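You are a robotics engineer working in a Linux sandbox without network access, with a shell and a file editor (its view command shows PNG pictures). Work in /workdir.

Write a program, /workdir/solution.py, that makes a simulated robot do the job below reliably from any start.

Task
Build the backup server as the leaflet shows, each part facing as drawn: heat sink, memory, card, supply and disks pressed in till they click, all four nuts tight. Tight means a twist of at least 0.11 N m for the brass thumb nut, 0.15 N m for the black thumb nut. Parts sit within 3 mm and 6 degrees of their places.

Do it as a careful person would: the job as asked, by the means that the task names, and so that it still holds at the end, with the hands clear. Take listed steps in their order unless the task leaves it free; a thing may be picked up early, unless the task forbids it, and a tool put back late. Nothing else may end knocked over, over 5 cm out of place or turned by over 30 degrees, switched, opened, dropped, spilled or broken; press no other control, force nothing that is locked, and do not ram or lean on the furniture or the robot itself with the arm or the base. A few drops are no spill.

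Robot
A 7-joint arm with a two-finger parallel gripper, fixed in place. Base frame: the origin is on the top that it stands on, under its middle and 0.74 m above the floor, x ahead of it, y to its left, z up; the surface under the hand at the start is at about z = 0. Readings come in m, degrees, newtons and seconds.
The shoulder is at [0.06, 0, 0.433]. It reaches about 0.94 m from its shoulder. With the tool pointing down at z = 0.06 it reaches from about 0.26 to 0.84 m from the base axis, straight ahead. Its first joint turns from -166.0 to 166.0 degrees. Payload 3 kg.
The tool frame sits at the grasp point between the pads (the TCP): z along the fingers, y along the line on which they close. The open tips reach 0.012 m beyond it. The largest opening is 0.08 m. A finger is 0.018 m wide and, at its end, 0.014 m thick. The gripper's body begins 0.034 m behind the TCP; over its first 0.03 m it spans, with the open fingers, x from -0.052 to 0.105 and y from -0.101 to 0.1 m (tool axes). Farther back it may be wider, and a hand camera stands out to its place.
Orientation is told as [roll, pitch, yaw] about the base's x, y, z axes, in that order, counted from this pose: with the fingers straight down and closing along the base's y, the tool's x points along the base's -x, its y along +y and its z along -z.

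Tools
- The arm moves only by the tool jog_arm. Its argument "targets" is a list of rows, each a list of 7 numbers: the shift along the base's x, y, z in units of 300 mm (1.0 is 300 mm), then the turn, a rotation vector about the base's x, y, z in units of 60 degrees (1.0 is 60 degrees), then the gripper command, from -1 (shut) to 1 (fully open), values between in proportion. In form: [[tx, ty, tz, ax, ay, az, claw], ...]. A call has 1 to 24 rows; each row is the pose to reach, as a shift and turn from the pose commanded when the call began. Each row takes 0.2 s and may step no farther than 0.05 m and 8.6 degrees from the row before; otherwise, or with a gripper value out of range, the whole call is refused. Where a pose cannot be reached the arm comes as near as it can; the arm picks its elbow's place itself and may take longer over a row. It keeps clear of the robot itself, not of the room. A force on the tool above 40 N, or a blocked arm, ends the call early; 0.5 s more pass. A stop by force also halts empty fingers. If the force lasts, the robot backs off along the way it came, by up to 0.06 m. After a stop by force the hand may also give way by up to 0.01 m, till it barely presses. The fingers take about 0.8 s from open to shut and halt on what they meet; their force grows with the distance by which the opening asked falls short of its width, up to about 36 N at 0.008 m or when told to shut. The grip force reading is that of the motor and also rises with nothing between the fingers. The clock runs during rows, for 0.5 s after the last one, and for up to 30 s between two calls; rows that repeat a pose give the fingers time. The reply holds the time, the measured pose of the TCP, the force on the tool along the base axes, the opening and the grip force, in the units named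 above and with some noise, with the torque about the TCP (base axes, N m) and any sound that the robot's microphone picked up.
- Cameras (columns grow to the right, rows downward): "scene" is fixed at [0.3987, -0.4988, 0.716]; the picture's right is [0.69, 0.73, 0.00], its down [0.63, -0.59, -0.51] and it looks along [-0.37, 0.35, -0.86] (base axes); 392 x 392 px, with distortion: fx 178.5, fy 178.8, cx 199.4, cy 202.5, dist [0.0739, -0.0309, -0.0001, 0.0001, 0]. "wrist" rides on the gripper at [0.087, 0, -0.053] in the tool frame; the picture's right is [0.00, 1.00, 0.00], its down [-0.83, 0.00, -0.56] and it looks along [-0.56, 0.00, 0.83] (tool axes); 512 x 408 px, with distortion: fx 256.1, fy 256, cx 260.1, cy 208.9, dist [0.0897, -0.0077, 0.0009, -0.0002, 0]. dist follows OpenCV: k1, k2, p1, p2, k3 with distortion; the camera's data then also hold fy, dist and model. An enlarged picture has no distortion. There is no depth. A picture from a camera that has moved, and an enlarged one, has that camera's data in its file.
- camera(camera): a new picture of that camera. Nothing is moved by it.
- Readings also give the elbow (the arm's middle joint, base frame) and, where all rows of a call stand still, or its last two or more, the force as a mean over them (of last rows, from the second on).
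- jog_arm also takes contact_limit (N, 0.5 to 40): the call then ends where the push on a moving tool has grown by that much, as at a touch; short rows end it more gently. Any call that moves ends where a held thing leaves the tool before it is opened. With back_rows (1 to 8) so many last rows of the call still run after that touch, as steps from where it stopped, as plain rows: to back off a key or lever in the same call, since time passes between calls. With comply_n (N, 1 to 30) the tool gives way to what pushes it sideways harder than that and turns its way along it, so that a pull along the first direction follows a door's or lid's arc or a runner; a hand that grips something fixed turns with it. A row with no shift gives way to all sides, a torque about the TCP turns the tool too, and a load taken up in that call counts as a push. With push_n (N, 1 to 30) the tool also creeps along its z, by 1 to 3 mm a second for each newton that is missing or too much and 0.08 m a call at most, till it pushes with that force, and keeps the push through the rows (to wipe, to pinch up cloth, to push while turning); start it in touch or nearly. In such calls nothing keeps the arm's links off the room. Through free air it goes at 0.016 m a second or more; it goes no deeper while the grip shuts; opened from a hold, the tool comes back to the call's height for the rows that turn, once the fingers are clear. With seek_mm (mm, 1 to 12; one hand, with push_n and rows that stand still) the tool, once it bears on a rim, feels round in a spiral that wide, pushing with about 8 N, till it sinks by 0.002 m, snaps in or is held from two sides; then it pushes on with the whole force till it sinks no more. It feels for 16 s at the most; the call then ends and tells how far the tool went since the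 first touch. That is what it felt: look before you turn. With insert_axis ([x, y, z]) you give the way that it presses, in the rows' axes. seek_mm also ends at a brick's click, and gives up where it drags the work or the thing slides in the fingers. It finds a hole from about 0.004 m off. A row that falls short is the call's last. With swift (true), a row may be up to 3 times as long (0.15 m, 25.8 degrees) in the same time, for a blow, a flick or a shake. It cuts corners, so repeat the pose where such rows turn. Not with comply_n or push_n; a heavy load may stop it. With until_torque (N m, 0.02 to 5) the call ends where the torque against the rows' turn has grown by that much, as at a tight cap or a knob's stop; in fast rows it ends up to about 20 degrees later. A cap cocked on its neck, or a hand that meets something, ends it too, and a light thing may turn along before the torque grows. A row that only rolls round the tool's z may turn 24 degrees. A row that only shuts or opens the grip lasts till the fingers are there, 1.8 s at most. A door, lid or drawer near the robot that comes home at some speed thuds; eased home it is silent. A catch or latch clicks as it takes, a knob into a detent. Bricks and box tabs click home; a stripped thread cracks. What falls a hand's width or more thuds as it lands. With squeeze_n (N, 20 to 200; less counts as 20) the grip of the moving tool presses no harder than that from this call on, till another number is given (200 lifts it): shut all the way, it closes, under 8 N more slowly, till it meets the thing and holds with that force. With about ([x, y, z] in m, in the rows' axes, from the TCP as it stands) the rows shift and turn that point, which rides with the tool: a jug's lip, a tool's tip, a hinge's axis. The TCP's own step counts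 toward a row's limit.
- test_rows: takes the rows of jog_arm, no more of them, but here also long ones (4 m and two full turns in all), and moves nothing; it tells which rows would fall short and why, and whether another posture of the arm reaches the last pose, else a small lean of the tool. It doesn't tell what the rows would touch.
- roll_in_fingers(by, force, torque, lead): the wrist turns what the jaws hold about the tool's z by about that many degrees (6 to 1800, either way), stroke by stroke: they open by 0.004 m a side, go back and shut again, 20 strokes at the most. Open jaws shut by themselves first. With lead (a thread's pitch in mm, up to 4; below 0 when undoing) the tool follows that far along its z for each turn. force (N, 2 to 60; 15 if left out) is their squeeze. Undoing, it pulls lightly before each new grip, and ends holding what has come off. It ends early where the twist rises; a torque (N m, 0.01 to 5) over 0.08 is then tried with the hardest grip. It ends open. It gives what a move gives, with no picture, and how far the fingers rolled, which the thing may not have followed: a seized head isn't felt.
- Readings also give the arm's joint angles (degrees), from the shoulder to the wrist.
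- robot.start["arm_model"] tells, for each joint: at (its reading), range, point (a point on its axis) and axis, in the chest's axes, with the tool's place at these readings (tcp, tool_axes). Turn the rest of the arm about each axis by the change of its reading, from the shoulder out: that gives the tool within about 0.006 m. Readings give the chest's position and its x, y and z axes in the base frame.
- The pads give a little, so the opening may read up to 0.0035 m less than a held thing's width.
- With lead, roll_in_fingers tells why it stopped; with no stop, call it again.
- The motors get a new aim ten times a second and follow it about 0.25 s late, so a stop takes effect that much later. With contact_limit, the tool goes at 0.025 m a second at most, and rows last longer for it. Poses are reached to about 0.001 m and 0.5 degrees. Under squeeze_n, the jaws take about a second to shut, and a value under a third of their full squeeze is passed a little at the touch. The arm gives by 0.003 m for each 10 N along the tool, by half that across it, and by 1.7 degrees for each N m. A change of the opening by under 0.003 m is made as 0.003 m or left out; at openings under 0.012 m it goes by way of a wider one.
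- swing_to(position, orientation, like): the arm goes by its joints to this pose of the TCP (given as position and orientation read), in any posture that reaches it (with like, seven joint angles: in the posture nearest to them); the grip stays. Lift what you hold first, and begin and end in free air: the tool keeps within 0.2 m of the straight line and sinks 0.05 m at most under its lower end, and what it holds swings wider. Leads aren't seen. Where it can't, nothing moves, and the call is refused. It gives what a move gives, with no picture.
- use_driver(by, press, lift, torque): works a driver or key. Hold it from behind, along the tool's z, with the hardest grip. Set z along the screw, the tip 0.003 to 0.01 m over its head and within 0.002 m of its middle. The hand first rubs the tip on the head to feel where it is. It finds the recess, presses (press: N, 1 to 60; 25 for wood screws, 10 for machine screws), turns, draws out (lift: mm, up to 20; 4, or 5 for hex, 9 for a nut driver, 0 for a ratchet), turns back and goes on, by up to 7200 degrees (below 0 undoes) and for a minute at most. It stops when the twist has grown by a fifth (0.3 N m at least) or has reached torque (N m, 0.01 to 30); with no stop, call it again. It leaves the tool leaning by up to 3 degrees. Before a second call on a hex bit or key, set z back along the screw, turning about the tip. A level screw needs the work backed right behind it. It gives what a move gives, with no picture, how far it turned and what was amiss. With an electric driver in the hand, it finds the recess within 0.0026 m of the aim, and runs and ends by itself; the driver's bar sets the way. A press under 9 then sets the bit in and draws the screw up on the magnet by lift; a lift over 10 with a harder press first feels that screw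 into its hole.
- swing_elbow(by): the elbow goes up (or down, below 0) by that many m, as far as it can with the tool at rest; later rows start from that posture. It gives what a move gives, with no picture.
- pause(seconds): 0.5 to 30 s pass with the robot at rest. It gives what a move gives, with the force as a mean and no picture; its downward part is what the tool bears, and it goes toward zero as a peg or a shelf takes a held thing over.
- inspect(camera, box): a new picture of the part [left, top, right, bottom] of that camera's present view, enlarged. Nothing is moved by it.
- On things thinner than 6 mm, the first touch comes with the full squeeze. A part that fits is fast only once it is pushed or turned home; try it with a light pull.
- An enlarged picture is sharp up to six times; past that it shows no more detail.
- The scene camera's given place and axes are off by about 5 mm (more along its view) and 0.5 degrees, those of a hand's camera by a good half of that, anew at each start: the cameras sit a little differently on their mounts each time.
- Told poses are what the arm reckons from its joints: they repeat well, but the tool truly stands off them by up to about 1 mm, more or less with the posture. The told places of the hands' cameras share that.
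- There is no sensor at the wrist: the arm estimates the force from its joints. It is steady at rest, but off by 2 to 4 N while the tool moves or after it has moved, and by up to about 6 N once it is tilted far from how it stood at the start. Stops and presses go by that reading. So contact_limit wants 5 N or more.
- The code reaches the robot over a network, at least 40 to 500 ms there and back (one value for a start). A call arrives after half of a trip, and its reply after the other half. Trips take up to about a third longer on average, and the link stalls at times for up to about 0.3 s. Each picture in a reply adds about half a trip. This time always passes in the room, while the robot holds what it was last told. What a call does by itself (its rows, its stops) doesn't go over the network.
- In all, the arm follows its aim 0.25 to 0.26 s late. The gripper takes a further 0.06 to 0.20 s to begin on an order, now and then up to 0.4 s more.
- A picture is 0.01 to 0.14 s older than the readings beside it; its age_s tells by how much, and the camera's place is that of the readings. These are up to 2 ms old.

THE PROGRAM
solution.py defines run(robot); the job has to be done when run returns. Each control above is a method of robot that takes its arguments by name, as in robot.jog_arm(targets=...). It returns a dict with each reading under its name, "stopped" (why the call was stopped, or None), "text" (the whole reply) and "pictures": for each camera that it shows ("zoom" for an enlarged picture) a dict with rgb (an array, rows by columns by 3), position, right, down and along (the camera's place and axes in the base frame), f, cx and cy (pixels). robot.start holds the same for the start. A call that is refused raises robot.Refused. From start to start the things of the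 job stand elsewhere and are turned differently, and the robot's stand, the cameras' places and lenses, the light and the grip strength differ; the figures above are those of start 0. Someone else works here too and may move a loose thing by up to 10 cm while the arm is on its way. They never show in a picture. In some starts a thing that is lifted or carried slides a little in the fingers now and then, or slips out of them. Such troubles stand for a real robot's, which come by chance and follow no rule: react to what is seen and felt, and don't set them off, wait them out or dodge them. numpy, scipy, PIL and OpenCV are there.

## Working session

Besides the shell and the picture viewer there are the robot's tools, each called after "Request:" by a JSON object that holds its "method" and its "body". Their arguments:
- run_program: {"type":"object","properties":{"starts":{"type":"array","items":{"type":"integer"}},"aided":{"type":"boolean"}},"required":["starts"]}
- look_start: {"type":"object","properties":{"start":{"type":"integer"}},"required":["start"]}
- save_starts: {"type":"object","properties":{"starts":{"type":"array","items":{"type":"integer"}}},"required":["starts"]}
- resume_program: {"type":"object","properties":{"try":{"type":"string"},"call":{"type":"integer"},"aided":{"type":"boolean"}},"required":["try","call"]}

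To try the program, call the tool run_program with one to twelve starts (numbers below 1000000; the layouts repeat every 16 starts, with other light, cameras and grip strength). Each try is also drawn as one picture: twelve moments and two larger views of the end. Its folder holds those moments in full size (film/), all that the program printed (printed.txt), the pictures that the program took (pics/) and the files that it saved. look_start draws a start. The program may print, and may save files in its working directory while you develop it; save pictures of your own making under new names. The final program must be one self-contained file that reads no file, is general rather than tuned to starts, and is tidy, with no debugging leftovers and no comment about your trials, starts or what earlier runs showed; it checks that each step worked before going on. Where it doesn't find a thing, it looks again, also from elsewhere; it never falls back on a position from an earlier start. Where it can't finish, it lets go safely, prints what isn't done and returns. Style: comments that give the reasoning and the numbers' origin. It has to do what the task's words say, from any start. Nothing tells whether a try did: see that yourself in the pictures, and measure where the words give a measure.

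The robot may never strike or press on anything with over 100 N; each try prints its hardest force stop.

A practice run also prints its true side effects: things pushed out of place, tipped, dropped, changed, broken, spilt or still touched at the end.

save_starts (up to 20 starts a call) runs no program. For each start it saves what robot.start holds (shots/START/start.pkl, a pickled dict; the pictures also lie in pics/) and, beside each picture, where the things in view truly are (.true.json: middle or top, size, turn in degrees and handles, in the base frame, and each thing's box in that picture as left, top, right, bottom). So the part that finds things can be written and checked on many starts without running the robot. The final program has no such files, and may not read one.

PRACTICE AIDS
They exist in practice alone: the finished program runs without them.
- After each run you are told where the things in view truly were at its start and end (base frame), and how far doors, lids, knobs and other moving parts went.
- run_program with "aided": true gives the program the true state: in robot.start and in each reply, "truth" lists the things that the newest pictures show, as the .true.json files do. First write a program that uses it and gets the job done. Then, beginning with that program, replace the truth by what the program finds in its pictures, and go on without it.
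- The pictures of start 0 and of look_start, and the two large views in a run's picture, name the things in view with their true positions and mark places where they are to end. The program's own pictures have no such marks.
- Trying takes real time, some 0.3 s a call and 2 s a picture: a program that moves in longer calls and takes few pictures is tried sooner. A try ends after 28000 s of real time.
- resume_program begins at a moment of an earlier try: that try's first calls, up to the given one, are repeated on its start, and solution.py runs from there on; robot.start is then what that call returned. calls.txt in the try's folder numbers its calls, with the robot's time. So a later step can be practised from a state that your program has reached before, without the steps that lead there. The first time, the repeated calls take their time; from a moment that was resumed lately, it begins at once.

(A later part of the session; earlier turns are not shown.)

```bash
cd /workdir && sed -n 201,480p src/45_scene.py
```

```text
                    return pose, views
        raise Trouble("the chassis is not to be seen")

    def move_build(self, change):
        for thing in self.things:
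            if thing.fitted:
                thing.pose = (change @ thing.pose).squared()

    def set_up(self):
        """Finds the chassis, learns from it how the camera is mounted, and finds the leaflet behind it."""
        self.arm.set_opening(0)
        pose, views = self.find_chassis()
        # Rolling the hand on the spot shows the camera's place about the tool's axis.
        bearing = math.degrees(math.atan2(pose.t[1], pose.t[0]))
        for yaw in (-85, -10, 65, 140):
            tool = Pose(rot(2, bearing) @ [0.375, 0, 0.26], tool_turn(bearing + yaw))
            if self.arm.travel([tool], Clearance(UNKNOWN_ROOM, 0)):
                views.append(self.wide())
        self.mount, pose = calibrate(CHASSIS.shape, pose, views)
        self.chassis = Thing(CHASSIS, pose)
        self.chassis.fitted = True
        self.things = [self.chassis]
        for view in views:
            view.camera = view.told @ self.mount
            view.screens.append((CHASSIS.shape, pose))
        found = [fit(LEAFLET.shape, pose @ at(x, y, 0), views, (20, 5, 0.3, 0.1, 0.1, 3))
                 for x in (-40, 0, 40) for y in range(135, 250, 12)]
        place, share = max(found, key=lambda entry: entry[1])
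        LOG("mount", self.mount.t / MM, turn_between(np.eye(3), self.mount.R), "chassis", pose.t / MM, pose.yaw,
            "leaflet", (pose.inv @ place).t / MM, (pose.inv @ place).yaw, sorted(round(f[1], 2) for f in found)[::-4])
        # A leaflet that was not made out is taken to stand as near as it can.
        self.leaflet = Thing(LEAFLET, place if share > 0.4 else pose @ at(0, 135, 0))

    def missing(self):
        return [kind for kind in KINDS if sum(thing.kind is kind for thing in self.things) < kind.count]

    def free_spots(self, centre, radius, fallen):
        """A function that gives, for a grid step, the spots to try around a point; only a fallen part lies on others."""
        taken = Boxes.join([t.hull for t in self.things if not fallen] + [LEAFLET_GROUND.placed(self.leaflet.pose)])

        def spots(step):
            places = grid(centre, radius, step)
            offsets = np.pad(places[:, None] - taken.centres[:, :2], ((0, 0), (0, 0), (0, 1)))
            return places[(abs(np.einsum("kji,nkj->nki", taken.axes, offsets)) > taken.halves + 0.004).any(2).all(1)]
        return spots

    def has_room(self, thing):
        is_seated = any(norm((seat.t - thing.middle)[:2]) < max(0.006, thing.kind.shape.radius * (thing.pose.tilt > 5))
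                        and thing.lowest > seat.t[2] - 0.003 and thing.pose.tilt < 60 for seat in self.seats)
        others = [other for other in self.things + [self.leaflet]
                  if other is not thing and not (is_seated and other.kind in (CHASSIS, BOARD))]  # their hulls have no holes
        return thing.lowest > -0.006 and not any(map(thing.overlaps, others))

    def likelihood(self, thing):
        """Whether a part can lie like this: 0 inside something else, 1 if its middle is over what it touches.
        Between these is a part that seems to hang in the air, for it may lie on something unknown."""
        if not self.has_room(thing) or thing.gap_to(self.obstacles(thing)) > 0.02:
            return 0
        points = thing.hull.lattice(0.004)
        touching = points[self.obstacles(thing).distances(points) < 0.004, :2].astype(np.float32)
        is_borne = len(touching) and cv2.pointPolygonTest(cv2.convexHull(touching), tuple(thing.middle[:2]), True) > -0.004
        return 1 if is_borne else 0.85

    def levels(self, thing):
        """The heights at which a loose part may rest: table, mat or stand, or the top of something below it."""
        if thing.level is not None:
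            return [thing.level]
        others = Boxes.join([other.hull for other in self.things + self.fixtures if other is not thing])
        offsets = np.einsum("kji,kj->ki", others.axes, (thing.middle - others.centres) * [1, 1, 0])
        tops = others.centres[:, 2] + (abs(others.axes[:, 2]) * others.halves).sum(1)
        below = (abs(offsets) < others.halves + 0.003).all(1) & (abs(tops - thing.lowest) < 0.012)
        return np.unique(np.round([0, MAT] + [STAND] * (thing.kind is PROCESSOR) + list(tops[below]), 4))

    def shifted_fits(self, kind, pose, views):
        """Long edges, and rows of chips or fins, fit fairly well when shifted lengthwise; so such shifts are tried."""
        for axis, length in zip(np.eye(3), kind.shape.high - kind.shape.low):
            shifts = np.arange(0.008, max(0.3 * length, 0.02), 0.01) if length > 0.028 and abs(pose.R[2] @ axis) < 0.7 else ()
            for shift, side in itertools.product(shifts, SIDES):
                other, sureness = self.measure(kind, pose @ Pose(side * shift * axis), views, np.r_[0.5 + 3 * axis, [0.5] * 3])
                if abs((pose.inv @ other).t @ axis) > 0.003:
                    yield sureness - 0.02, other

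    def examine(self, thing, views):
        """Corrects a loose part's pose from close pictures; returns how sure that is."""
        kind, found, levels = thing.kind, [], self.levels(thing)
        guesses = [thing.pose] + [thing.pose @ at(0, 0, 0, 180)] * (kind.period == 360)
        for guess in guesses:
            for spread, doubt in (((4, 4, 5, 12, 12, 6), 0.14), ((2.5, 2.5, 3, 2, 2, 3), 0.1)):
                free, sureness = self.measure(kind, guess, views, spread)
                found.append((sureness - doubt / len(views) ** 2, sureness, free))
            # One picture tells distance and slant poorly. If the part may well lie flat at a known level, it does.
            for start, level in itertools.product((guess, free), levels):
                flat, upright = Thing(kind, start).flattened()
                sight = flat.middle - views[-1].camera.t
                spread = np.r_[np.where(upright, 0.2, 2), np.where(upright, 2.5, 0.05)]
                pose, sureness = self.measure(kind, flat.pose.shifted(sight * (level - flat.lowest) / sight[2]), views, spread)
                found.append((sureness, sureness, pose))
        _, sureness, pose = max(found, key=lambda entry: entry[0])
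        sureness, pose = max([(sureness, pose), *self.shifted_fits(kind, pose, views)], key=lambda entry: entry[0])
        LOG("  examine", [view.name for view in views], kind.name, [round(float(f[1]), 2) for f in found], pose.t / MM, round(pose.yaw), round(pose.tilt, 1))
        if len(views) > 1:  # pictures from several postures agree only to about 0.5 mm
            sureness = np.mean([self.measure(kind, pose, [view], [0.5] * 6)[1] for view in views])
        if kind is FAN:  # it looks the same on each of its four rims
            pose = max((nudged(pose, Pose(kind.shape.middle), np.r_[0, 0, 0, turn * X]) for turn in (0, 90, 180, 270)),
                       key=lambda option: round(3 * option.R[2, 2]))
        if kind.period == 0:  # a round part's spin is free: on its side its y is taken to be level, else it is kept
            on_side = abs(pose.R[2, 2]) < 0.85
            pose = pose @ at(0, 0, 0, math.degrees(math.atan2(pose.R[2, 1], pose.R[2, 0])) if on_side
                             else -(thing.pose.inv @ pose).yaw)
        if sureness > SEEN:
            thing.pose = pose
        return sureness

    def refresh(self, thing):
        """Measures a loose part anew from close by; returns whether it is still about there."""
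        view = self.close_up(thing.pose @ thing.kind.shape.corners, 0.012, thing)
        if thing.views and self.examine(thing, thing.views + [view]) > SEEN:
            if self.measure(thing.kind, thing.pose, [view], [0.3] * 6)[1] > SEEN:  # the older pictures still hold
                return True
        return self.examine(thing, [view]) > SEEN

    def look_again(self, thing):
        """Looks at a loose part from farther off, in case glare or a poor angle hid it."""
        return any(self.go_look(thing.middle, 0.25, slants) and self.refresh(thing) for slants in ((35, 25), (5, 15)))

    def lose(self, thing):
        self.things.remove(thing)
        self.lost.append(thing)

    def loose(self, kind):
        return [thing for thing in self.things if thing.kind is kind and not thing.fitted]

    def lookouts(self):
        return [self.chassis.pose @ (np.array([x, y, 0]) * MM) for x, y in LOOKOUTS]

    def scan(self, centre):
        """Looks for the missing parts from where the camera is, and checks each in an enlarged picture."""
        views = self.quarters()
        self.note_mats(views, centre)
        for kind in KINDS:
            known, tried = -1, []
            while kind in self.missing() and known < len(self.things):  # one find may bring out another behind it
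                known = len(self.things)
                for promise, guess in self.candidates(kind, views, centre, 0.25, False):
                    thing = Thing(kind, guess)
                    if (promise < 0.45 or kind not in self.missing() or not self.has_room(thing) or len(tried) > 9
                            or any(norm(middle - thing.middle) < 0.004 for middle in tried)):
                        continue
                    tried.append(thing.middle)
                    view = self.close_up(thing.pose @ kind.shape.corners, 0.01)
                    sureness = self.examine(thing, [view]) * view.cover(kind.shape, thing.pose) ** 0.5
                    LOG("  %s %s %.2f" % (view.name, thing.kind.name, sureness), (thing.middle / MM).round(), round(thing.pose.yaw), round(thing.pose.tilt), self.has_room(thing))
                    if sureness > 0.5 and sureness * promise > 0.36 and self.has_room(thing) and thing.lowest < STAND + 0.006:
                        self.things.append(thing)
                        for view in views:
                            view.screens.append((kind.shape, thing.pose))

    def note_mats(self, views, centre):
        spots = np.pad(grid(centre, 0.3, 0.003), ((0, 0), (0, 1)), constant_values=MAT)
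        for view in views:
            pixels = view.project(spots)
            u, v = pixels[view.shows(pixels)].astype(int).T
            self.mat_spots.append(spots[view.shows(pixels)][view.clues(1)[0][v, u, LAYERS["mat"]] > 200])

    def add_fixtures(self):
        """Takes in the two mats, as the largest patches of their colour, and the holders of the parts on them."""
        cell, floor_plan = 0.004, np.zeros((500, 500), np.uint8)
        floor_plan[tuple((np.concatenate(self.mat_spots)[:, 1::-1] / cell + 250).astype(int).clip(0, 499).T)] = 1
        floor_plan = cv2.morphologyEx(floor_plan, cv2.MORPH_OPEN, np.ones((4, 4), np.uint8))
        floor_plan = cv2.morphologyEx(floor_plan, cv2.MORPH_CLOSE, np.ones((3, 3), np.uint8))
        patches = cv2.findContours(floor_plan, cv2.RETR_EXTERNAL, cv2.CHAIN_APPROX_SIMPLE)[0]
        for patch in sorted(patches, key=cv2.contourArea)[-2:]:
            middle, size, yaw = map(np.array, cv2.minAreaRect(patch))
            pose = Pose([*(middle - 249.5) * cell, 0], rot(2, yaw))
            self.fixtures.append(Thing(fixture(*size * cell / MM, (0, MAT / MM)), pose))
        for thing in self.things:
            if thing.kind in HOLDERS and thing.pose.tilt < 5:
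                holder = Thing(HOLDERS[thing.kind], thing.flattened()[0].pose)
                if abs(holder.lowest - MAT) < 0.003:
                    self.fixtures.append(holder)

    def survey(self):
        """Looks over the table, from more and more places, till no part is missing."""
        for target in self.lookouts():
            if self.missing() and self.go_look(target, SURVEY_HEIGHT):
                self.scan(target)
        self.add_fixtures()

    def look_from_two_sides(self, target, distance, shoot):
        """Pictures from two directions, which together tell how high things lie."""
        views = []
        for slants in ((12, 25, 35, 5), (25, 35, 5, 12)):
            if self.go_look(target, distance, slants, target - views[0].camera.t if views else None):
                views += shoot()
        return views

    def check_loose(self, views):
        """Loses the parts that these pictures should show but do not, for a part that falls knocks others over."""
        for thing in [thing for thing in self.things if not thing.fitted]:
            shape, pose = thing.kind.shape, thing.pose
            if sum(view.cover(shape, pose) for view in views) > 0.7:
                sureness = self.measure(thing.kind, pose, views, (1.5, 1.5, 1, 1, 1, 2))[1]
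                LOG("  check", thing.kind.name, sureness, (thing.middle / MM).round())
                if sureness < 0.35:  # from afar, a thin part in its holder shows little more than that
                    self.lose(thing)
                    for view in views:
                        view.screens = [screen for screen in view.screens if screen[1] is not pose]

    def look_closer(self, hunch):
        """The best match for a part near a pose where it may be, and how sure that is."""
        kind, found = hunch.kind, [(0, hunch)]
        views = self.look_from_two_sides(hunch.middle, 0.22, lambda: [self.close_up(hunch.pose @ kind.shape.corners, 0.018)])
        for view in views:
            view.play_down(view.screens)
        for pose in [pose for _, pose in self.candidates(kind, views, hunch.middle, 0.018, True)[:2]] + [hunch.pose] if views else ():
            thing = Thing(kind, pose)
            thing.views = views
            sureness = self.examine(thing, views) * np.mean([view.cover(kind.shape, thing.pose) for view in views]) ** 0.2
            # The more often the fingers have tried a match in vain, the likelier it is a false one.
            thing.attempts = max((old.attempts for old in self.lost
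                                  if old.kind is kind and norm(old.middle - thing.middle) < 0.006), default=0)
            found.append((sureness * self.likelihood(thing) * (0.93 ** thing.attempts if sureness < CERTAIN else 1), thing))
            LOG("  closer", views[0].name, len(views), sureness, found[-1][0], (thing.middle / MM).round(), round(thing.pose.yaw), round(thing.pose.tilt))
        return max(found, key=lambda entry: entry[0])

    def follow_up(self, hunch, doubtful):
        """Takes a part in if a closer look is sure of it. If not, the hunch and its best match go to `doubtful`."""
        sureness, thing = self.look_closer(hunch)
        if sureness > SURE:
            self.things.append(thing)
        else:
            doubtful.append((hunch, sureness, thing))
        return sureness > SURE

    def search_around(self, centre, doubtful):
        """Looks for the missing parts, which may lie any way up, tilted or on top of others."""
        views = self.look_from_two_sides(centre, 0.33, self.quarters)
        self.check_loose(views)
        for view in views:
            view.play_down(view.screens)
        for kind in self.missing():
            most = len(doubtful) + 3
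            for promise, guess in self.candidates(kind, views, centre, 0.2, True):
                hunch = Thing(kind, guess)
                if (promise < SEEN or len(doubtful) == most or kind not in self.missing() or not self.has_room(hunch)
                        or any(old.kind is kind and norm(old.middle - hunch.middle) < 0.012 for old, _, _ in doubtful)):
                    continue
                LOG(" hunch", views[0].name, kind.name, promise, (hunch.middle / MM).round(), round(guess.yaw), round(guess.tilt))
                if self.follow_up(hunch, doubtful):
                    for view in views:
                        view.screens.append((kind.shape, self.things[-1].pose))
                        view.play_down(view.screens[-1:])

    def find_again(self, kind, seats):
        """Looks for a missing part round where it was last seen. If it is needed now, the search goes on all over."""
        self.arm.set_opening(0)
        self.seats, doubtful = seats, []
        near = [thing for thing in self.lost if thing.kind is kind][-1:]
        for thing in near:  # it may have fallen into a seat, or else it may still lie about as it did
            hunches = [Thing(kind, seat) for seat in seats if norm((thing.pose.t - seat.t)[:2]) < 0.015]
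            for hunch in hunches + [thing] * (self.likelihood(thing) > 0):
                if kind in self.missing():
                    self.follow_up(hunch, doubtful)
        near = [thing.middle * [1, 1, 0] for thing in near]
        farther = sorted(self.lookouts(), key=lambda target: sum(norm(target - spot) for spot in near))
        for i, target in enumerate(near + farther):
            if kind in self.missing() and (i < 3 or not self.loose(kind)):
                self.search_around(target, doubtful)
            # When the likeliest places hold nothing better, a doubtful match is worth a try with the fingers.
            matches = [(sureness, thing) for _, sureness, thing in doubtful
                       if thing.kind is kind and sureness > (0.52 if i < 6 else SEEN) and self.has_room(thing)]
            if i >= 2 and matches and not self.loose(kind):
                self.things.append(max(matches, key=lambda entry: entry[0])[1])
        self.seats = []
        if not self.loose(kind):
            raise Lost("the " + kind.name + " is not to be found")
```

```bash
cd /workdir && sed -n 1,290p src/50_handling.py
```

```text
# ---------------------------------------------------------------------------------------------------------------------
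# Handling: picking a part up and bringing it to its place
# ---------------------------------------------------------------------------------------------------------------------

# Where each part is gripped: a point in its frame (mm), the closing line's yaw (0 is along y) and its width there (mm).
# The tips reach 6 mm past the point, which keeps them clear of the rims and neighbours at the part's place.
DISK_HOLDS = [((18, 0, 108), 90, 29.4), ((0, 0, 88), 90, 69.7)]
HOLDS = {BOARD: [((*CHIPSET, 12), 0, 22), ((*CHIPSET, 22.5), 90, 22)],
         BRASS_NUT: [((0, 0, 17), 0, 17.5)],
         PROCESSOR: [((0, 0, 7.8), yaw, 33.8) for yaw in (0, 90)],
         HEAT_SINK: [((0, 0, 23), yaw, 46) for yaw in (0, 90)],
         MEMORY: [((0, 0, 21), 90, 68)],
         CARD: [((0, -12, 36), 90, 13.8), ((0, 0, 35), 0, 44)],
         SUPPLY: [((0, 0, z), 0, 43.3) for z in (27, 33)],  # the higher one keeps the palm off a leaflet that is close
         FAN: [((0, 0, 40), 90, 15), ((0, 0, 39), 0, 50)],
         DISKS["blue"]: DISK_HOLDS, DISKS["orange"]: DISK_HOLDS,
         BAR: [((0, 0, 8), 90, 16)],
         BLACK_NUT: [((0, 0, 16), 0, 22.5)]}
PAD_POINT = 6 * MM  # beyond the TCP
# Close to the robot's foot only narrow ranges of lean fit, so the small leans come in fine steps.
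LEANS = sorted({*range(-132, 133, 12), *range(-52, 53, 4)})
ROUGH_LEANS = (0, 12, -12, 20, -20, 30, 38, 42, -36, 52, -52, 66)
ROUGH_DEPTHS = np.array([17, 14, 12, 10, 8.5, 7, 6, 5, 4, 3, 2]) * MM  # below the part's top; the deepest clear one counts
WIDEST = 0.073  # what the fingers can take with some play
PLAY, RELEASE = 9 * MM, 5 * MM  # the fingers open this much wider than the part, to take it and to let it go
FINE, ROUGH, ODD = range(3)  # grips that fit a part in; that only move it; that only get it out of a tight spot
HOVER = 12 * MM  # a part is lined up this far above where it first meets its seat
BACK = Pose(-0.05 * Z)  # drawn back like this from a grip, the camera has a good view of the part
MAT_LEVEL = Boxes.of([(-1000, 1000, -1000, 1000, -100, MAT / MM)])
CARRY_FLOOR = Boxes.of([(-1000, 1000, -1000, 1000, -100, 50)])  # room for a low thing that someone has moved


class Grip:
    """The tool's pose in a part's frame, and the width there."""

    def __init__(self, tool, width, cost=0.0, square=None, play=PLAY):
        self.tool, self.width, self.cost, self.play = tool, width, cost, play
        self.square = square  # for a rough grip: the tool's pose if the pads turn the part square to them

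    def opening(self, play):
        return min(self.width + min(play, self.play), FULL_OPENING)


def grips(kind):
    """All grips on a kind of part, the straight and deep ones first."""
    found = []
    for rank, (point, yaw, width) in enumerate(HOLDS[kind]):
        for turn, lean, back in itertools.product(range(0, 360, 180 if kind.period else 15), LEANS, (0, 1.5, 3, 4.5)):
            tool = Pose(np.array(point) * MM, tool_turn(yaw + turn, lean)) @ Pose(-(PAD_POINT + back * MM) * Z)
            bite = kind.shape.high[2] - min((tool @ (np.array([x, 0, 12]) * MM))[2] for x in (-9, 9))
            if abs(lean) > 45 or bite > 0.0035:  # how far the deeper corner of a tip gets below the part's top
                found.append(Grip(tool, width * MM, 0.2 * rank + 0.15 * back + 0.8 * bool(lean) + abs(lean) / 60))
    room = HAND.gaps(*stack([grip.tool for grip in found]), kind.hull)
    return sorted((grip for grip, gap in zip(found, room) if gap > 0.002), key=lambda grip: grip.cost)


def rough_grips(thing, obstacles, random=None):
    """Grips from above on a part however it lies, good enough to move it or to turn it over.
    With `random` they come at odd angles and with less play, for a part in a tight spot."""
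    kind, R, found = thing.kind, thing.pose.R, []
    up = np.argmax(abs(R[2]))
    first, upward = np.eye(3)[(up + 1) % 3], np.eye(3)[up] * np.sign(R[2, up])
    is_round, play = kind.period == 0 and up == 2, RELEASE if random else PLAY
    for turn in range(0, 360, 15 if is_round else 90):
        # In the part's frame: along the pads, along the closing line, and up.
        axes = np.stack([first, np.cross(upward, first), upward], 1) @ rot(2, turn)
        low, high = np.array([kind.shape.extent(axis) for axis in axes.T]).T
        size, roll = high - low, math.degrees(math.asin(R[2] @ axes[:, 1]))
        # Where room is short the hand may come askew, or level over a part that slants.
        skews = [0 * Z] + [angle * Z for angle in (15, -15, 30, -30) if not is_round] + [-roll * X] * (3 < abs(roll) < 25)
        variants = itertools.product(skews, ROUGH_LEANS, (0, -0.27, 0.27))
        if random:
            variants = [(random.triangular(-1, 0, 1, 3) * [28, 0, 38], random.uniform(-60, 68), random.uniform(-0.45, 0.45))
                        for _ in range(150 if is_round else 900)]
        for skew, lean, aside in variants:
            angles = np.radians(abs(skew))
            width = size[1] / math.cos(norm(angles)) + np.minimum(size[::-1], 0.018) @ np.tan(angles)
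            if width > WIDEST:
                continue
            # The tips' lowest corner goes to some depth, and the middle of what the pads then cover goes on the spot.
            turned, corner = tool_turn(0, lean), np.array([-9 * np.sign(lean), 0, 12]) * MM
            inwards, sunk = turned @ (PAD_POINT * Z - corner), size[1] / 2 * math.sin(angles[0])
            depths = ROUGH_DEPTHS[ROUGH_DEPTHS < size[2] + 0.004]
            spot = (low + high) / 2 + aside * size * X
            tips = spot - np.minimum(1, np.minimum(depths, size[2]) / 2 / inwards[2])[:, None] * inwards
            tips[:, 2] = high[2] - depths - sunk
            squares = [Pose(R=axes) @ Pose(tip - turned @ corner, turned) for tip in tips]
            skewing = nudged(Pose(), Pose(axes @ spot, axes), np.r_[0, 0, 0, skew])
            tools = [skewing @ square for square in squares]
            hand = fingers(min(width + play, FULL_OPENING))
            if random:  # in a tight spot the palm may limit the depth, too
                hand = Boxes.join([hand, HAND])
            clear = hand.gaps(*stack([thing.pose @ tool for tool in tools]), obstacles, 0.003) > 0.0012
            i = np.argmax(clear)
            if clear[i] and HAND.gaps(*stack([tools[i]]), kind.hull)[0] > 0.002:
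                shallow = max(0, 1 - depths[i] / min(size[2] - 0.001, 0.01))
                cost = 1.8 + abs(lean) / 60 + 1.5 * abs(aside) + 2 * shallow + norm(skew) ** 0.5 / 4
                found.append(Grip(tools[i], width, cost, squares[i], play))
    return found


def quarter_turns(kind, turn):
    """How many turns about a closing line bring a part upright from a rest. Upside down counts as the worst."""
    up = np.argmax(abs(turn[2]))
    if up == 2:
        return 0 if turn[2, 2] > 0 else 3
    return 1 if (kind.shape.high - kind.shape.low)[1 - up] < WIDEST else 2


def alike(kind, pose):
    """All poses in which a part looks as it does in this one."""
    return [pose @ at(0, 0, 0, yaw) for yaw in range(0, 360, kind.period or 15)]


class Handler:
    def __init__(self, scene):
        self.scene, self.arm = scene, scene.arm
        self.held = self.grip = self.taken = None  # `taken` is the tool's pose on the part when it last moved there
        self.grips = {kind: grips(kind) for kind in KINDS}
        self.rough = None, []  # the pose and roughness that grips were last worked out for, and those grips
        self.bench = None  # the place that the mainboard came from: flat, free and easy to reach
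        self.intent, self.failures = None, []  # the tool's pose that is being worked at, and those that did not work out

    def rough_grips(self, thing, roughness):
        if self.rough[0] != (thing.pose, roughness):
            # The ground that a part lies on counts, even where no mat is known.
            ground = Boxes.of([span(thing.middle / MM, 120, 120, -50, min(thing.lowest, MAT) / MM - 0.3)])
            obstacles, random = Boxes.join([self.scene.obstacles(thing), ground]), self.arm.random
            self.rough = (thing.pose, roughness), rough_grips(thing, obstacles, random if roughness == ODD else None)
        return self.rough[1]

    def ease(self, tool, clearance, rise=0.05):
        """How comfortably the tool gets to a pose and away again: up to 2, and below 0 where it cannot."""
        if tool.R[2, 2] > -0.35 or clearance.to_things([tool]) < 0.001 or HAND.gaps(*stack([tool]), MAT_LEVEL)[0] < 0.002:
            return -1
        above, back = tool.shifted(rise * Z), tool @ BACK
        way = line(tool, above) + line(tool, back)
        gap = min(clearance.to_things(way), 0.5 * clearance.to_body(way) + 0.001)
        room = clearance.joint_room([tool, above]) if gap > 0.001 else 0
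        failed = sum(math.exp(-(norm(turn_between(other.R, tool.R)) / 12) ** 2)
                     for other in self.failures if norm(other.t - tool.t) < 0.02)
        return (min(gap / 0.006, 1) + min(room / 12, 1)) * 0.35 ** failed if room > 2 and failed < 2.5 else -1

    def is_reached(self, tools, hover, clearance):
        """The costly checks: a way in to these poses, and the arm's own word where they are close to its body."""
        way = next(clearance.ways_out([hover, *tools]), None)
        nearer = [tool.shifted(0.002 * unit((SHOULDER - tool.t) * [1, 1, 0])) for tool in tools]
        return way is not None and all(clearance.to_body([tool]) > 0.015 or self.arm.can_reach(tool, clearance.opening)
                                       for tool in nearer + line(hover, way[0], 0.03))

    def choose(self, thing, goals, entry, roughness):
        """The best grip with the best of the goals for it, or None if no grip suits both the part and a goal."""
        obstacles, known = self.scene.obstacles(thing), {}
        options = self.grips[thing.kind] + (self.rough_grips(thing, roughness) if roughness != FINE else [])
        options.sort(key=lambda grip: grip.cost)
        # A part that looks the same when turned round is still best left facing as it came.
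        goal_costs = [norm(turn_between(thing.pose.R, goal.R)) / (150 if thing.kind.period else 900) for goal in goals]

        def key(tool, opening):
            return tuple(np.round(np.r_[tool.t * 200, tool.R.ravel() * 5, opening * 100], 1) + 0)

        def ease(tool, opening, rise):
            if key(tool, opening) not in known:
                known[key(tool, opening)] = self.ease(tool, Clearance(obstacles, opening), rise)
            return known[key(tool, opening)]

        def holds_up(load, grip, tool, play, hover):
            clearance = self.travelling(load, grip, grip.opening(play))
            if not self.is_reached([tool], hover, clearance):
                known[key(tool, clearance.opening)] = -1
            return known[key(tool, clearance.opening)] > 0

        for _ in range(25):
            best, choice = -math.inf, None
            for grip in options:
                if 6 - grip.cost - min(goal_costs) < best:
                    break
                tool = thing.pose @ grip.tool
                here = ease(tool, grip.opening(PLAY), 0.05)
                merit = here - grip.cost - norm(turn_between(self.arm.aim.R, tool.R)) / 900
                for goal, cost in zip(goals, goal_costs) if here > 0 else ():
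                    there = ease(goal @ grip.tool, grip.opening(RELEASE), entry + 0.03) if merit + 4 - cost > best else -1
                    if there > 0 and merit + 2 * there - cost > best:
                        best, choice = merit + 2 * there - cost, (grip, goal)
            if not choice:
                return None
            grip, goal = choice
            LOG("choose", thing.kind.name, best, "cost", grip.cost, "width", grip.width / MM, "lean", round(math.degrees(math.asin(0.999999 * grip.tool.R[2, 0]))), "yaw", round(Pose(R=goal.R @ grip.tool.R @ DOWN).yaw), len(known))
            here, there = thing.pose @ grip.tool, goal @ grip.tool
            if (holds_up(None, grip, here, PLAY, here @ BACK) and holds_up(thing, grip, here, PLAY, here.shifted(0.02 * Z))
                    and holds_up(thing, grip, there, RELEASE, there.shifted((entry + HOVER) * Z))):
                return choice
        return None

    def travelling(self, *carrying):
        """The clearance for longer moves, as things are now or with a given thing, grip and opening."""
        thing, grip, opening = carrying or (self.held, self.grip, self.arm.opening)
        load = thing and thing.kind.hull.placed(grip.tool.inv)
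        return Clearance(Boxes.join([self.scene.obstacles(thing), CARRY_FLOOR]), opening, load)

    def rise(self):
        self.arm.rise(self.travelling())

    def come_over(self, hover, *onward):
        """Travels to open air near a pose and comes in to it, in a posture that can go on through further poses."""
        self.intent, clearance = onward[0], self.travelling()
        for above, outside in itertools.islice(clearance.ways_out([hover, *onward]), 3):
            if self.arm.travel([outside, above, hover, *onward], clearance):
                break
        else:
            self.failures.append(self.intent)  # this counts twice, as another try is unlikely to go better
            raise Hindered("found no clear way to " + np.array2string(hover.t, precision=3))
        if not self.held:
            self.arm.go(above, hover)
            return
        self.arm.go(above)
        # The part may have slid down in the fingers on its way, and then it touches early.
        if self.arm.follow([hover], step=0.005, contact_limit=TOUCH):
            self.arm.go(self.arm.aim.shifted(min(HOVER, above.t[2] - self.arm.aim.t[2]) * Z))

    def pick(self, thing, goals, entry, roughness=FINE):
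        """Picks a part up with a grip that also suits one of the goals; returns that goal, or None if no grip does."""
        arm, scene, kind = self.arm, self.scene, thing.kind
        seen_from_afar = False
        for _ in range(4):
            choice = self.choose(thing, goals, entry, roughness)
            if not choice:
                return None
            grip, goal = choice
            arm.set_opening(grip.opening(PLAY))
            planned = thing.pose @ grip.tool
            self.come_over(planned @ BACK, planned)
            if not scene.refresh(thing) and not seen_from_afar:
                seen_from_afar = scene.look_again(thing)
                if not seen_from_afar:
                    scene.lose(thing)
                    raise Trouble("the " + kind.name + " is no longer where it was")
                continue
            tool = thing.pose @ grip.tool
            LOG("pick", kind.name, "off plan", (tool.t - planned.t) / MM, turn_between(planned.R, tool.R))
            if (norm(tool.t - planned.t) < 0.01 and norm(turn_between(planned.R, tool.R)) < 8
                    and self.ease(tool.shifted(0.001 * Z), Clearance(scene.obstacles(thing), arm.opening)) > 0):
                break
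            self.rise()
        else:
            raise Hindered("the " + kind.name + " is not seen the same way twice")
        self.take(thing, grip)
        self.rise()
        return goal

    def take(self, thing, grip):
        """Brings the open fingers round a part, shuts them and lifts it a little."""
        arm, tool, is_rough = self.arm, thing.pose @ grip.tool, grip.square is not None
        arm.settle(tool @ Pose(-0.02 * Z))
        # A part that lies flat offers so little that the tips go down till they touch the ground.
        to_ground = 0.003 * Z * (is_rough and thing.middle[2] - thing.lowest < 0.004)
        if arm.shift(tool.t - arm.pose.t - to_ground, step=0.004, contact_limit=TOUCH) and norm(tool.t - arm.pose.t) > 0.003:
            self.leave(thing, grip, "the fingers met something beside the ")
        arm.set_opening(0)
        LOG("  gripped", arm.width / MM, (arm.pose.t - tool.t) / MM)
        # The pads give by up to 3.5 mm. In a rough grip the part may turn, and be caught by any narrower spot.
        if not (0.002 if is_rough else grip.width - 0.0045) < arm.width < grip.width + 0.003:
            self.leave(thing, grip, "the fingers did not close on the ")
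        self.bench = self.bench or thing.flattened()[0].pose
        self.held, self.taken, arm.has_lost_load = thing, thing.pose.inv @ arm.pose, False
        self.grip = Grip(self.taken, arm.width + 0.001 if is_rough else grip.width)
        if arm.shift(0.025 * Z, step=0.005, **{"contact_limit": 2 * TOUCH} if is_rough else {}):
            self.shed(True)
            raise Hindered("the " + thing.kind.name + " does not come free")
        thing.level, thing.views = None, []
        self.check_load()
        if is_rough and not self.find_in_fingers(grip.tool.inv @ grip.square):
            self.shed(True)
            raise Hindered("the " + thing.kind.name + " is not seen in the fingers")

    def leave(self, thing, grip, reason):
        """Draws back from a part that is not as it seemed, and that therefore has to be found anew."""
        self.arm.set_opening(grip.opening(PLAY))
        self.back_off()
        self.scene.lose(thing)
        raise Hindered(reason + thing.kind.name)

    def find_in_fingers(self, squaring):
        """Measures a part in a rough grip, for the pads may have turned it square to them; returns whether it could."""
        kind, pads, tool = self.held.kind, self.taken @ Pose(PAD_POINT * Z), self.arm.pose
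        view = self.scene.close_up(self.held_pose() @ kind.shape.corners, 0.018, self.held)
        guesses = [(0, tool @ (self.taken @ Pose().towards(squaring, share)).inv) for share in (0, 0.5, 1)]
        # A small part may also have spun round between them, which is believed only if it fits clearly better.
        for yaw, slide in itertools.product(range(-90, 91, 30), (0, -0.005, 0.005)) if kind.shape.radius < 0.04 else ():
            point = tool @ (PAD_POINT * Z)
```

```bash
cd /workdir && sed -n 291,545p src/50_handling.py
```

```text
            guesses.append((0.06, Pose(point + slide * tool.R[:, 0], rot(2, yaw)) @ guesses[2][1].shifted(-point)))
        found = [self.scene.measure(kind, guess, [view], (1.5, 1.5, 1.5, 3, 3, 4), pads) for _, guess in guesses]
        pose, sureness = found[np.argmax([fitted[1] - doubt for fitted, (doubt, _) in zip(found, guesses)])]
        LOG("  rough", view.name, [round(float(f[1]), 2) for f in found], (self.held_pose().inv @ pose).t / MM, turn_between(self.held_pose().R, pose.R))
        if sureness > 0.4:
            self.grip.tool = self.taken = pose.inv @ tool
        return sureness > 0.3

    def held_pose(self):
        return self.arm.pose @ self.grip.tool.inv

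    def has_dropped(self):
        return self.held is not None and (self.arm.has_lost_load
                                          or self.arm.width < min(self.grip.width - 0.006, self.grip.width / 2))

    def check_load(self):
        if self.has_dropped():
            raise Trouble("the " + self.held.kind.name + " slipped out")

    def look_at_load(self, in_doubt=False):
        """Measures how the part sits in the fingers now; returns whether it could."""
        self.check_load()
        thing, kind, pads = self.held, self.held.kind, self.taken @ Pose(PAD_POINT * Z)
        before = thing.pose = self.arm.pose @ self.taken.inv
        view = self.scene.close_up(before @ kind.shape.corners, 0.018, thing)
        pose, sureness = self.scene.measure(kind, before, [view], (0.7, 0.7, 0.5, 0.7, 0.8, 1.1), pads)
        LOG("  load", view.name, sureness, (before.inv @ pose).t / MM, turn_between(np.eye(3), (before.inv @ pose).R))
        # Between the pads a part can only slide in their plane (mm) and turn about the closing line.
        slides = itertools.product((0, -6, 6), (0, 5, 10, 15, 20, -5), (0, -10, 10, -20, 20))
        to_beat, in_sight = sureness + 0.06, view.cover(kind.shape, before) + 0.01
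        for x, z, turn in slides if in_doubt or sureness < 0.58 else [(0, 0, 0)]:
            guess = nudged(before, pads, np.array([x * MM, 0, z * MM, 0, turn, 0]))
            slid, share = self.scene.measure(kind, guess, [view], (3, 1.2, 3, 1.5, 5, 2.5), pads)
            merit = share * min(1, 0.1 + view.cover(kind.shape, slid) / in_sight) - 0.002 * norm(slid.t - before.t) / MM
            if merit > max(to_beat, 0.4):
                pose, sureness, to_beat, self.taken = slid, share, merit, slid.inv @ self.arm.pose
                LOG("  slid", sureness, (before.inv @ pose).t / MM, turn_between(np.eye(3), (before.inv @ pose).R))
        # The distance from the camera shows only in the part's size, with its edges placed to some 0.3 mm. Within that
        # doubt the part is taken to have slid down (by some 2 mm) rather than sideways (0.4 mm) since it was picked.
        sight, moved = pose @ pads.t - view.camera.t, pose @ pads.t - before @ pads.t
        doubt, weights = 0.3 * MM * norm(sight) / kind.shape.radius, unit(sight) / (np.array([0.4, 0.4, 2]) * MM) ** 2
        error = moved @ weights / (unit(sight) @ weights + doubt ** -2)
        LOG("  depth", error / MM, doubt / MM)
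        if abs(error) < 2.5 * doubt:
            pose = pose.shifted(-error * unit(sight))
        if sureness > 0.35:
            thing.pose, self.grip = pose, Grip(pose.inv @ self.arm.pose, self.grip.width)
        return sureness > 0.35

    def ease_with_load(self, goals, entry):
        """The goal that suits the present grip best, and its ease."""
        clearance = Clearance(self.scene.obstacles(self.held), self.grip.opening(RELEASE))
        return max(((self.ease(goal @ self.grip.tool, clearance, entry + 0.03), goal) for goal in goals),
                   key=lambda option: option[0], default=(-1, None))

    def feel_in(self, goal):
        """Lets a part that stands on a rim feel for its hole; returns how far it then stays above a pose."""
        self.arm.run_rows([self.arm.aim] * 4, push_n=9, seek_mm=4, insert_axis=[0, 0, -1])
        LOG("  felt", (self.held_pose().t - goal.t) / MM, self.arm.force, self.arm.reply["text"][-230:].replace("\n", " "))
        self.check_load()
        return (self.held_pose().t - goal.t)[2]

    def lower(self, goal, beyond):
        """Lowers the held part till it touches or is a little beyond a pose; returns how far it stays above that."""
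        way = (self.held_pose().t - goal.t)[2] + beyond
        self.arm.shift(-way * Z, step=0.002 if way < 0.035 else 0.004, contact_limit=TOUCH)
        self.check_load()
        LOG("  lowered", (self.held_pose().t - goal.t) / MM, self.arm.force)
        return (self.held_pose().t - goal.t)[2]

    def back_off(self):
        """Draws the hand back along the fingers, as far as it goes."""
        if not self.arm.follow([self.arm.aim @ Pose(-0.02 * Z)], 0.005):
            self.arm.follow([self.arm.aim @ BACK @ Pose(0.02 * Z)])

    def release(self):
        self.held.pose = self.held_pose()
        self.held = None
        self.arm.set_opening(self.grip.opening(RELEASE))
        self.back_off()

    def set_down(self, goal, entry):
        """Sets the held part down for a new grip; `entry` is the depth of the holder there, if any."""
        thing, tool = self.held, goal @ self.grip.tool
        self.come_over(tool.shifted((entry + HOVER) * Z), tool)
        self.look_at_load()
        self.arm.settle((goal @ self.grip.tool).shifted((entry + 0.006) * Z), self.grip.tool.inv.t)
        short = self.lower(goal, 0.004)
        if entry and short > 0.004:
            short = self.feel_in(goal)
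        if short > (0.004 if entry else 0.008):
            self.arm.shift(HOVER * Z, step=0.005)
            raise Hindered("the " + thing.kind.name + " does not come down where it should")
        self.release()
        thing.level = Thing(thing.kind, goal).lowest
        self.rise()

    def holder_places(self, thing):
        """The poses in which a part stands in an empty holder of its kind, and the holder's depth."""
        holder = HOLDERS.get(thing.kind)
        poses = [pose for other in self.scene.fixtures if other.kind is holder for pose in alike(thing.kind, other.pose)]
        return self.vacant(thing, poses, holder), holder and holder.shape.high[2]

    def vacant(self, thing, poses, holder=None):
        """Those of the poses in which a part would not run into anything but a given kind of holder."""
        taken = Boxes.join([other.hull for other in self.scene.things + self.scene.fixtures
                            if other is not thing and other.kind is not holder])
        return [pose for pose in poses if Thing(thing.kind, pose.shifted(0.004 * Z)).gap_to(taken) > 0.002]

    def bench_spots(self, thing):
        """A free spot on the bench, if there is one."""
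        spots = [self.bench @ (x * X) for x in (0, 0.04, -0.04) if self.bench]
        others = [other for other in self.scene.things if other is not thing]
        return [spot for spot in spots if all(norm((other.middle - spot)[:2]) > 0.04 for other in others)][:1]

    def poses_on(self, thing, point, turn):
        """The vacant poses in which a part, turned so and then about the vertical, rests on a point."""
        resting = [Thing(thing.kind, Pose(R=rot(2, yaw) @ turn)) for yaw in range(0, 360, 15)]
        return self.vacant(thing, [part.pose.shifted(point - [*part.middle[:2], part.lowest]) for part in resting])

    def resting_places(self, thing):
        """Sets of poses to lay a part down in, on the bench or on something tall: righted if possible, else as it lies."""
        kind, thin = thing.kind, thing.kind in (MEMORY, CARD)  # thin parts do not stand on an edge
        others = [other for other in self.scene.things if other is not thing]
        # With a small part, the hand turned on its side only clears the table if the part rests on something tall.
        # On the long supply it also has to lie near an end.
        others.sort(key=lambda other: norm(other.middle - thing.middle))
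        tops = [other.pose @ (other.kind.shape.high * Z + x * X) for other in others
                if other.kind in (SUPPLY, HEAT_SINK) and other.pose.tilt < 8 and kind.shape.radius < 0.04
                for x in ((0.034, -0.034) if thin and other.kind is SUPPLY else (0,))]
        spots, lying = self.bench_spots(thing), thing.flattened()[0].pose.R
        turns = [RESTS[rest] for rest in kind.rests
                 if quarter_turns(kind, RESTS[rest]) < quarter_turns(kind, lying) and not thin]
        turns = sorted(turns, key=lambda turn: quarter_turns(kind, turn)) + [lying] * bool(not thin or abs(lying[2, 2]) < 0.5)
        for turn, point in itertools.product(turns, tops + spots if thin else spots + tops):
            yield self.poses_on(thing, point, turn)

    def stopovers(self, thing, goals, entry):
        """Where to set a part down for a better grip, as poses and their entry. First comes its holder, then the
        places from which one more grip brings it there or to a goal, and then the others."""
        obstacles, holders, places = self.scene.obstacles(thing), self.holder_places(thing), list(self.resting_places(thing))

        def suits(grip, poses, play, rise):
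            return any(self.ease(pose @ grip.tool, Clearance(obstacles, grip.opening(play)), rise) > 1.3 for pose in poses)

        yield holders
        onward = [grip for grip in self.grips[thing.kind] if thing.kind.period  # a round part has grips from all sides
                  and any(suits(grip, poses, RELEASE, 0.03 + depth) for poses, depth in ((goals, entry), holders) if poses)]
        for poses in places:
            yield [pose for pose in poses if any(suits(grip, [pose], PLAY, 0.05) for grip in onward)], 0
        yield from ((poses, 0) for poses in places)

    def ease_at_stopover(self, poses, entry):
        """As ease_with_load, but fingertips that reach a little below the part do no harm here."""
        ease, goal = self.ease_with_load([pose.shifted(0.003 * Z) for pose in poses], entry)
        return ease, goal and goal.shifted(-0.003 * Z)

    def put_back(self, goals=(), entry=0):
        """Gets rid of the held part, at a stopover if the grip allows it."""
        self.held.pose = self.held_pose()
        for poses, depth in self.stopovers(self.held, goals, entry):
            ease, goal = self.ease_at_stopover(poses, depth)
            if ease > 0:
                try:
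                    return self.set_down(goal, depth)
                except Hindered:
                    self.check_load()
        self.shed()

    def shed(self, right_here=False):
        """Lowers the load till it touches, on the bench if it can, and lets go. How it then lies has to be seen anew."""
        if self.bench and not right_here:
            turn = tool_turn(math.degrees(math.atan2(self.bench.t[1], self.bench.t[0])))
            self.arm.travel([Pose(self.bench.t + z * Z, turn) for z in (0.22, 0.03)], self.travelling())
        self.arm.shift(-self.arm.pose.t * Z, step=0.004, contact_limit=TOUCH)
        self.scene.lose(self.held)
        self.grip.width = self.arm.width + 0.01
        self.release()
        self.rise()

    def shoves(self, thing):
        """Ways to move a part with the shut fingers, most useful first: the tool's point, its way and if it is on top."""
        hull, obstacles, options = thing.kind.hull, Boxes.join([self.scene.obstacles(thing), PLATE]), []
        points, turns = thing.hull.lattice(0.004), np.array([tool_turn(yaw) for yaw in range(0, 360, 45)])
        top = points[norm((points - thing.middle)[:, :2]) < 0.012, 2].max(initial=thing.middle[2])
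        for way in rot(2, np.arange(0, 360, 20)) @ X:
            # Raised a little, so that what it lies on does not count, the part must not run into anything.
            shifts = np.arange(0, 0.061, 0.005)[:, None] * way
            gaps = hull.gaps(*stack([thing.pose.shifted(shift + 0.003 * Z) for shift in shifts]), obstacles)
            for shift in shifts[np.minimum.accumulate(gaps) > min(gaps[0], 0.001) - 0.002][3::3]:
                # What counts is the room that the open hand would have round it then.
                origins = np.tile(thing.middle + shift + 0.01 * Z, (len(turns), 1))
                room = np.minimum(*Clearance(obstacles, FULL_OPENING).gaps(origins, turns)).clip(-0.01, 0.008).mean()
                merit = room + 0.03 * norm(shift) + 0.001 * self.arm.random.random()
                behind = thing.middle + way * (((points - thing.middle) @ way).min() - 0.02)
                options += [(merit, np.r_[behind[:2], z + 0.012], shift + 0.006 * way, False)
                            for z in (thing.lowest + 0.0015, thing.middle[2])]
                options.append((merit - 0.003, np.r_[thing.middle[:2], top + 0.016], shift, True))
        return [option[1:] for option in sorted(options, key=lambda option: -option[0])]

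    def shove(self, thing):
        """Pushes a part that cannot be gripped, or drags it by its top, to where there is more room, if it can."""
        arm, everything, others = self.arm, Clearance(self.scene.obstacles(), 0), Clearance(self.scene.obstacles(thing), 0)
        for (point, way, on_top), lean, yaw in itertools.product(self.shoves(thing), (0, 25), range(0, 360, 30)):
            tool = Pose(point, tool_turn(yaw, lean))
            if (others.to_things(line(tool, tool.shifted(way))) > 0.001 and self.ease(tool, everything) > 0.6
                    and self.ease(tool.shifted(way), others) > 0.3):
                break
        else:
            return
        LOG("shove", thing.kind.name, point / MM, way / MM, on_top, lean, yaw)
        arm.set_opening(0)
        self.come_over(tool.shifted(0.02 * Z), tool, tool.shifted(way))
        self.scene.lose(thing)
        arm.follow([tool.shifted(-0.012 * Z * on_top)], step=0.004, contact_limit=TOUCH)
        stopped = arm.shift(way, step=0.004, **{"push_n": 7} if on_top else {"contact_limit": 2 * TOUCH})
        LOG("  shoved", arm.pose.t / MM, arm.force, stopped)
        arm.shift(0.02 * Z - 0.004 * unit(way) * (not on_top), step=0.005)
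        raise Trouble("the " + thing.kind.name + " had to be moved to get a grip on it")

    def fetch(self, thing, goals, entry):
        """Gets a part into the fingers in a grip that suits one of the goals, setting it down in between if need be."""
        if thing.views and thing.attempts % 4 == 0:  # a fallen part that has defied three tries is moved
            self.shove(thing)
        visited = []
        for _ in range(5):
            goal = self.pick(thing, goals, entry)
            if goal:
                return goal
            visited.append(Thing(thing.kind, thing.pose))
            for poses, depth in self.stopovers(thing, goals, entry):
                poses = [pose for pose in poses if not any(
                    norm(pose @ thing.kind.shape.middle - before.middle) < 0.01
                    and norm(turn_between(pose.R, before.pose.R)) < 55 for before in visited)]
                stopover = poses and self.pick(thing, poses, depth, ROUGH)
                if stopover and self.ease_at_stopover([stopover], depth)[0] < 0:
                    raise Trouble("the " + thing.kind.name + " has turned in the fingers")
                if stopover:
                    self.set_down(stopover, depth)
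                    break
            else:
                break
        # Any grip will do that gets it out to the bench, where it is let go just above the mat.
        for spot in self.bench_spots(thing):
            poses = self.poses_on(thing, spot + 0.01 * Z, thing.pose.R)
            if poses and norm((thing.middle - spot)[:2]) > 0.05 and self.pick(thing, poses, 0, ODD):
                self.shed()
                raise Trouble("the " + thing.kind.name + " had to be taken out of a tight spot")
        self.shove(thing)
        self.scene.lose(thing)
        raise Trouble("no grip suits the " + thing.kind.name)
```

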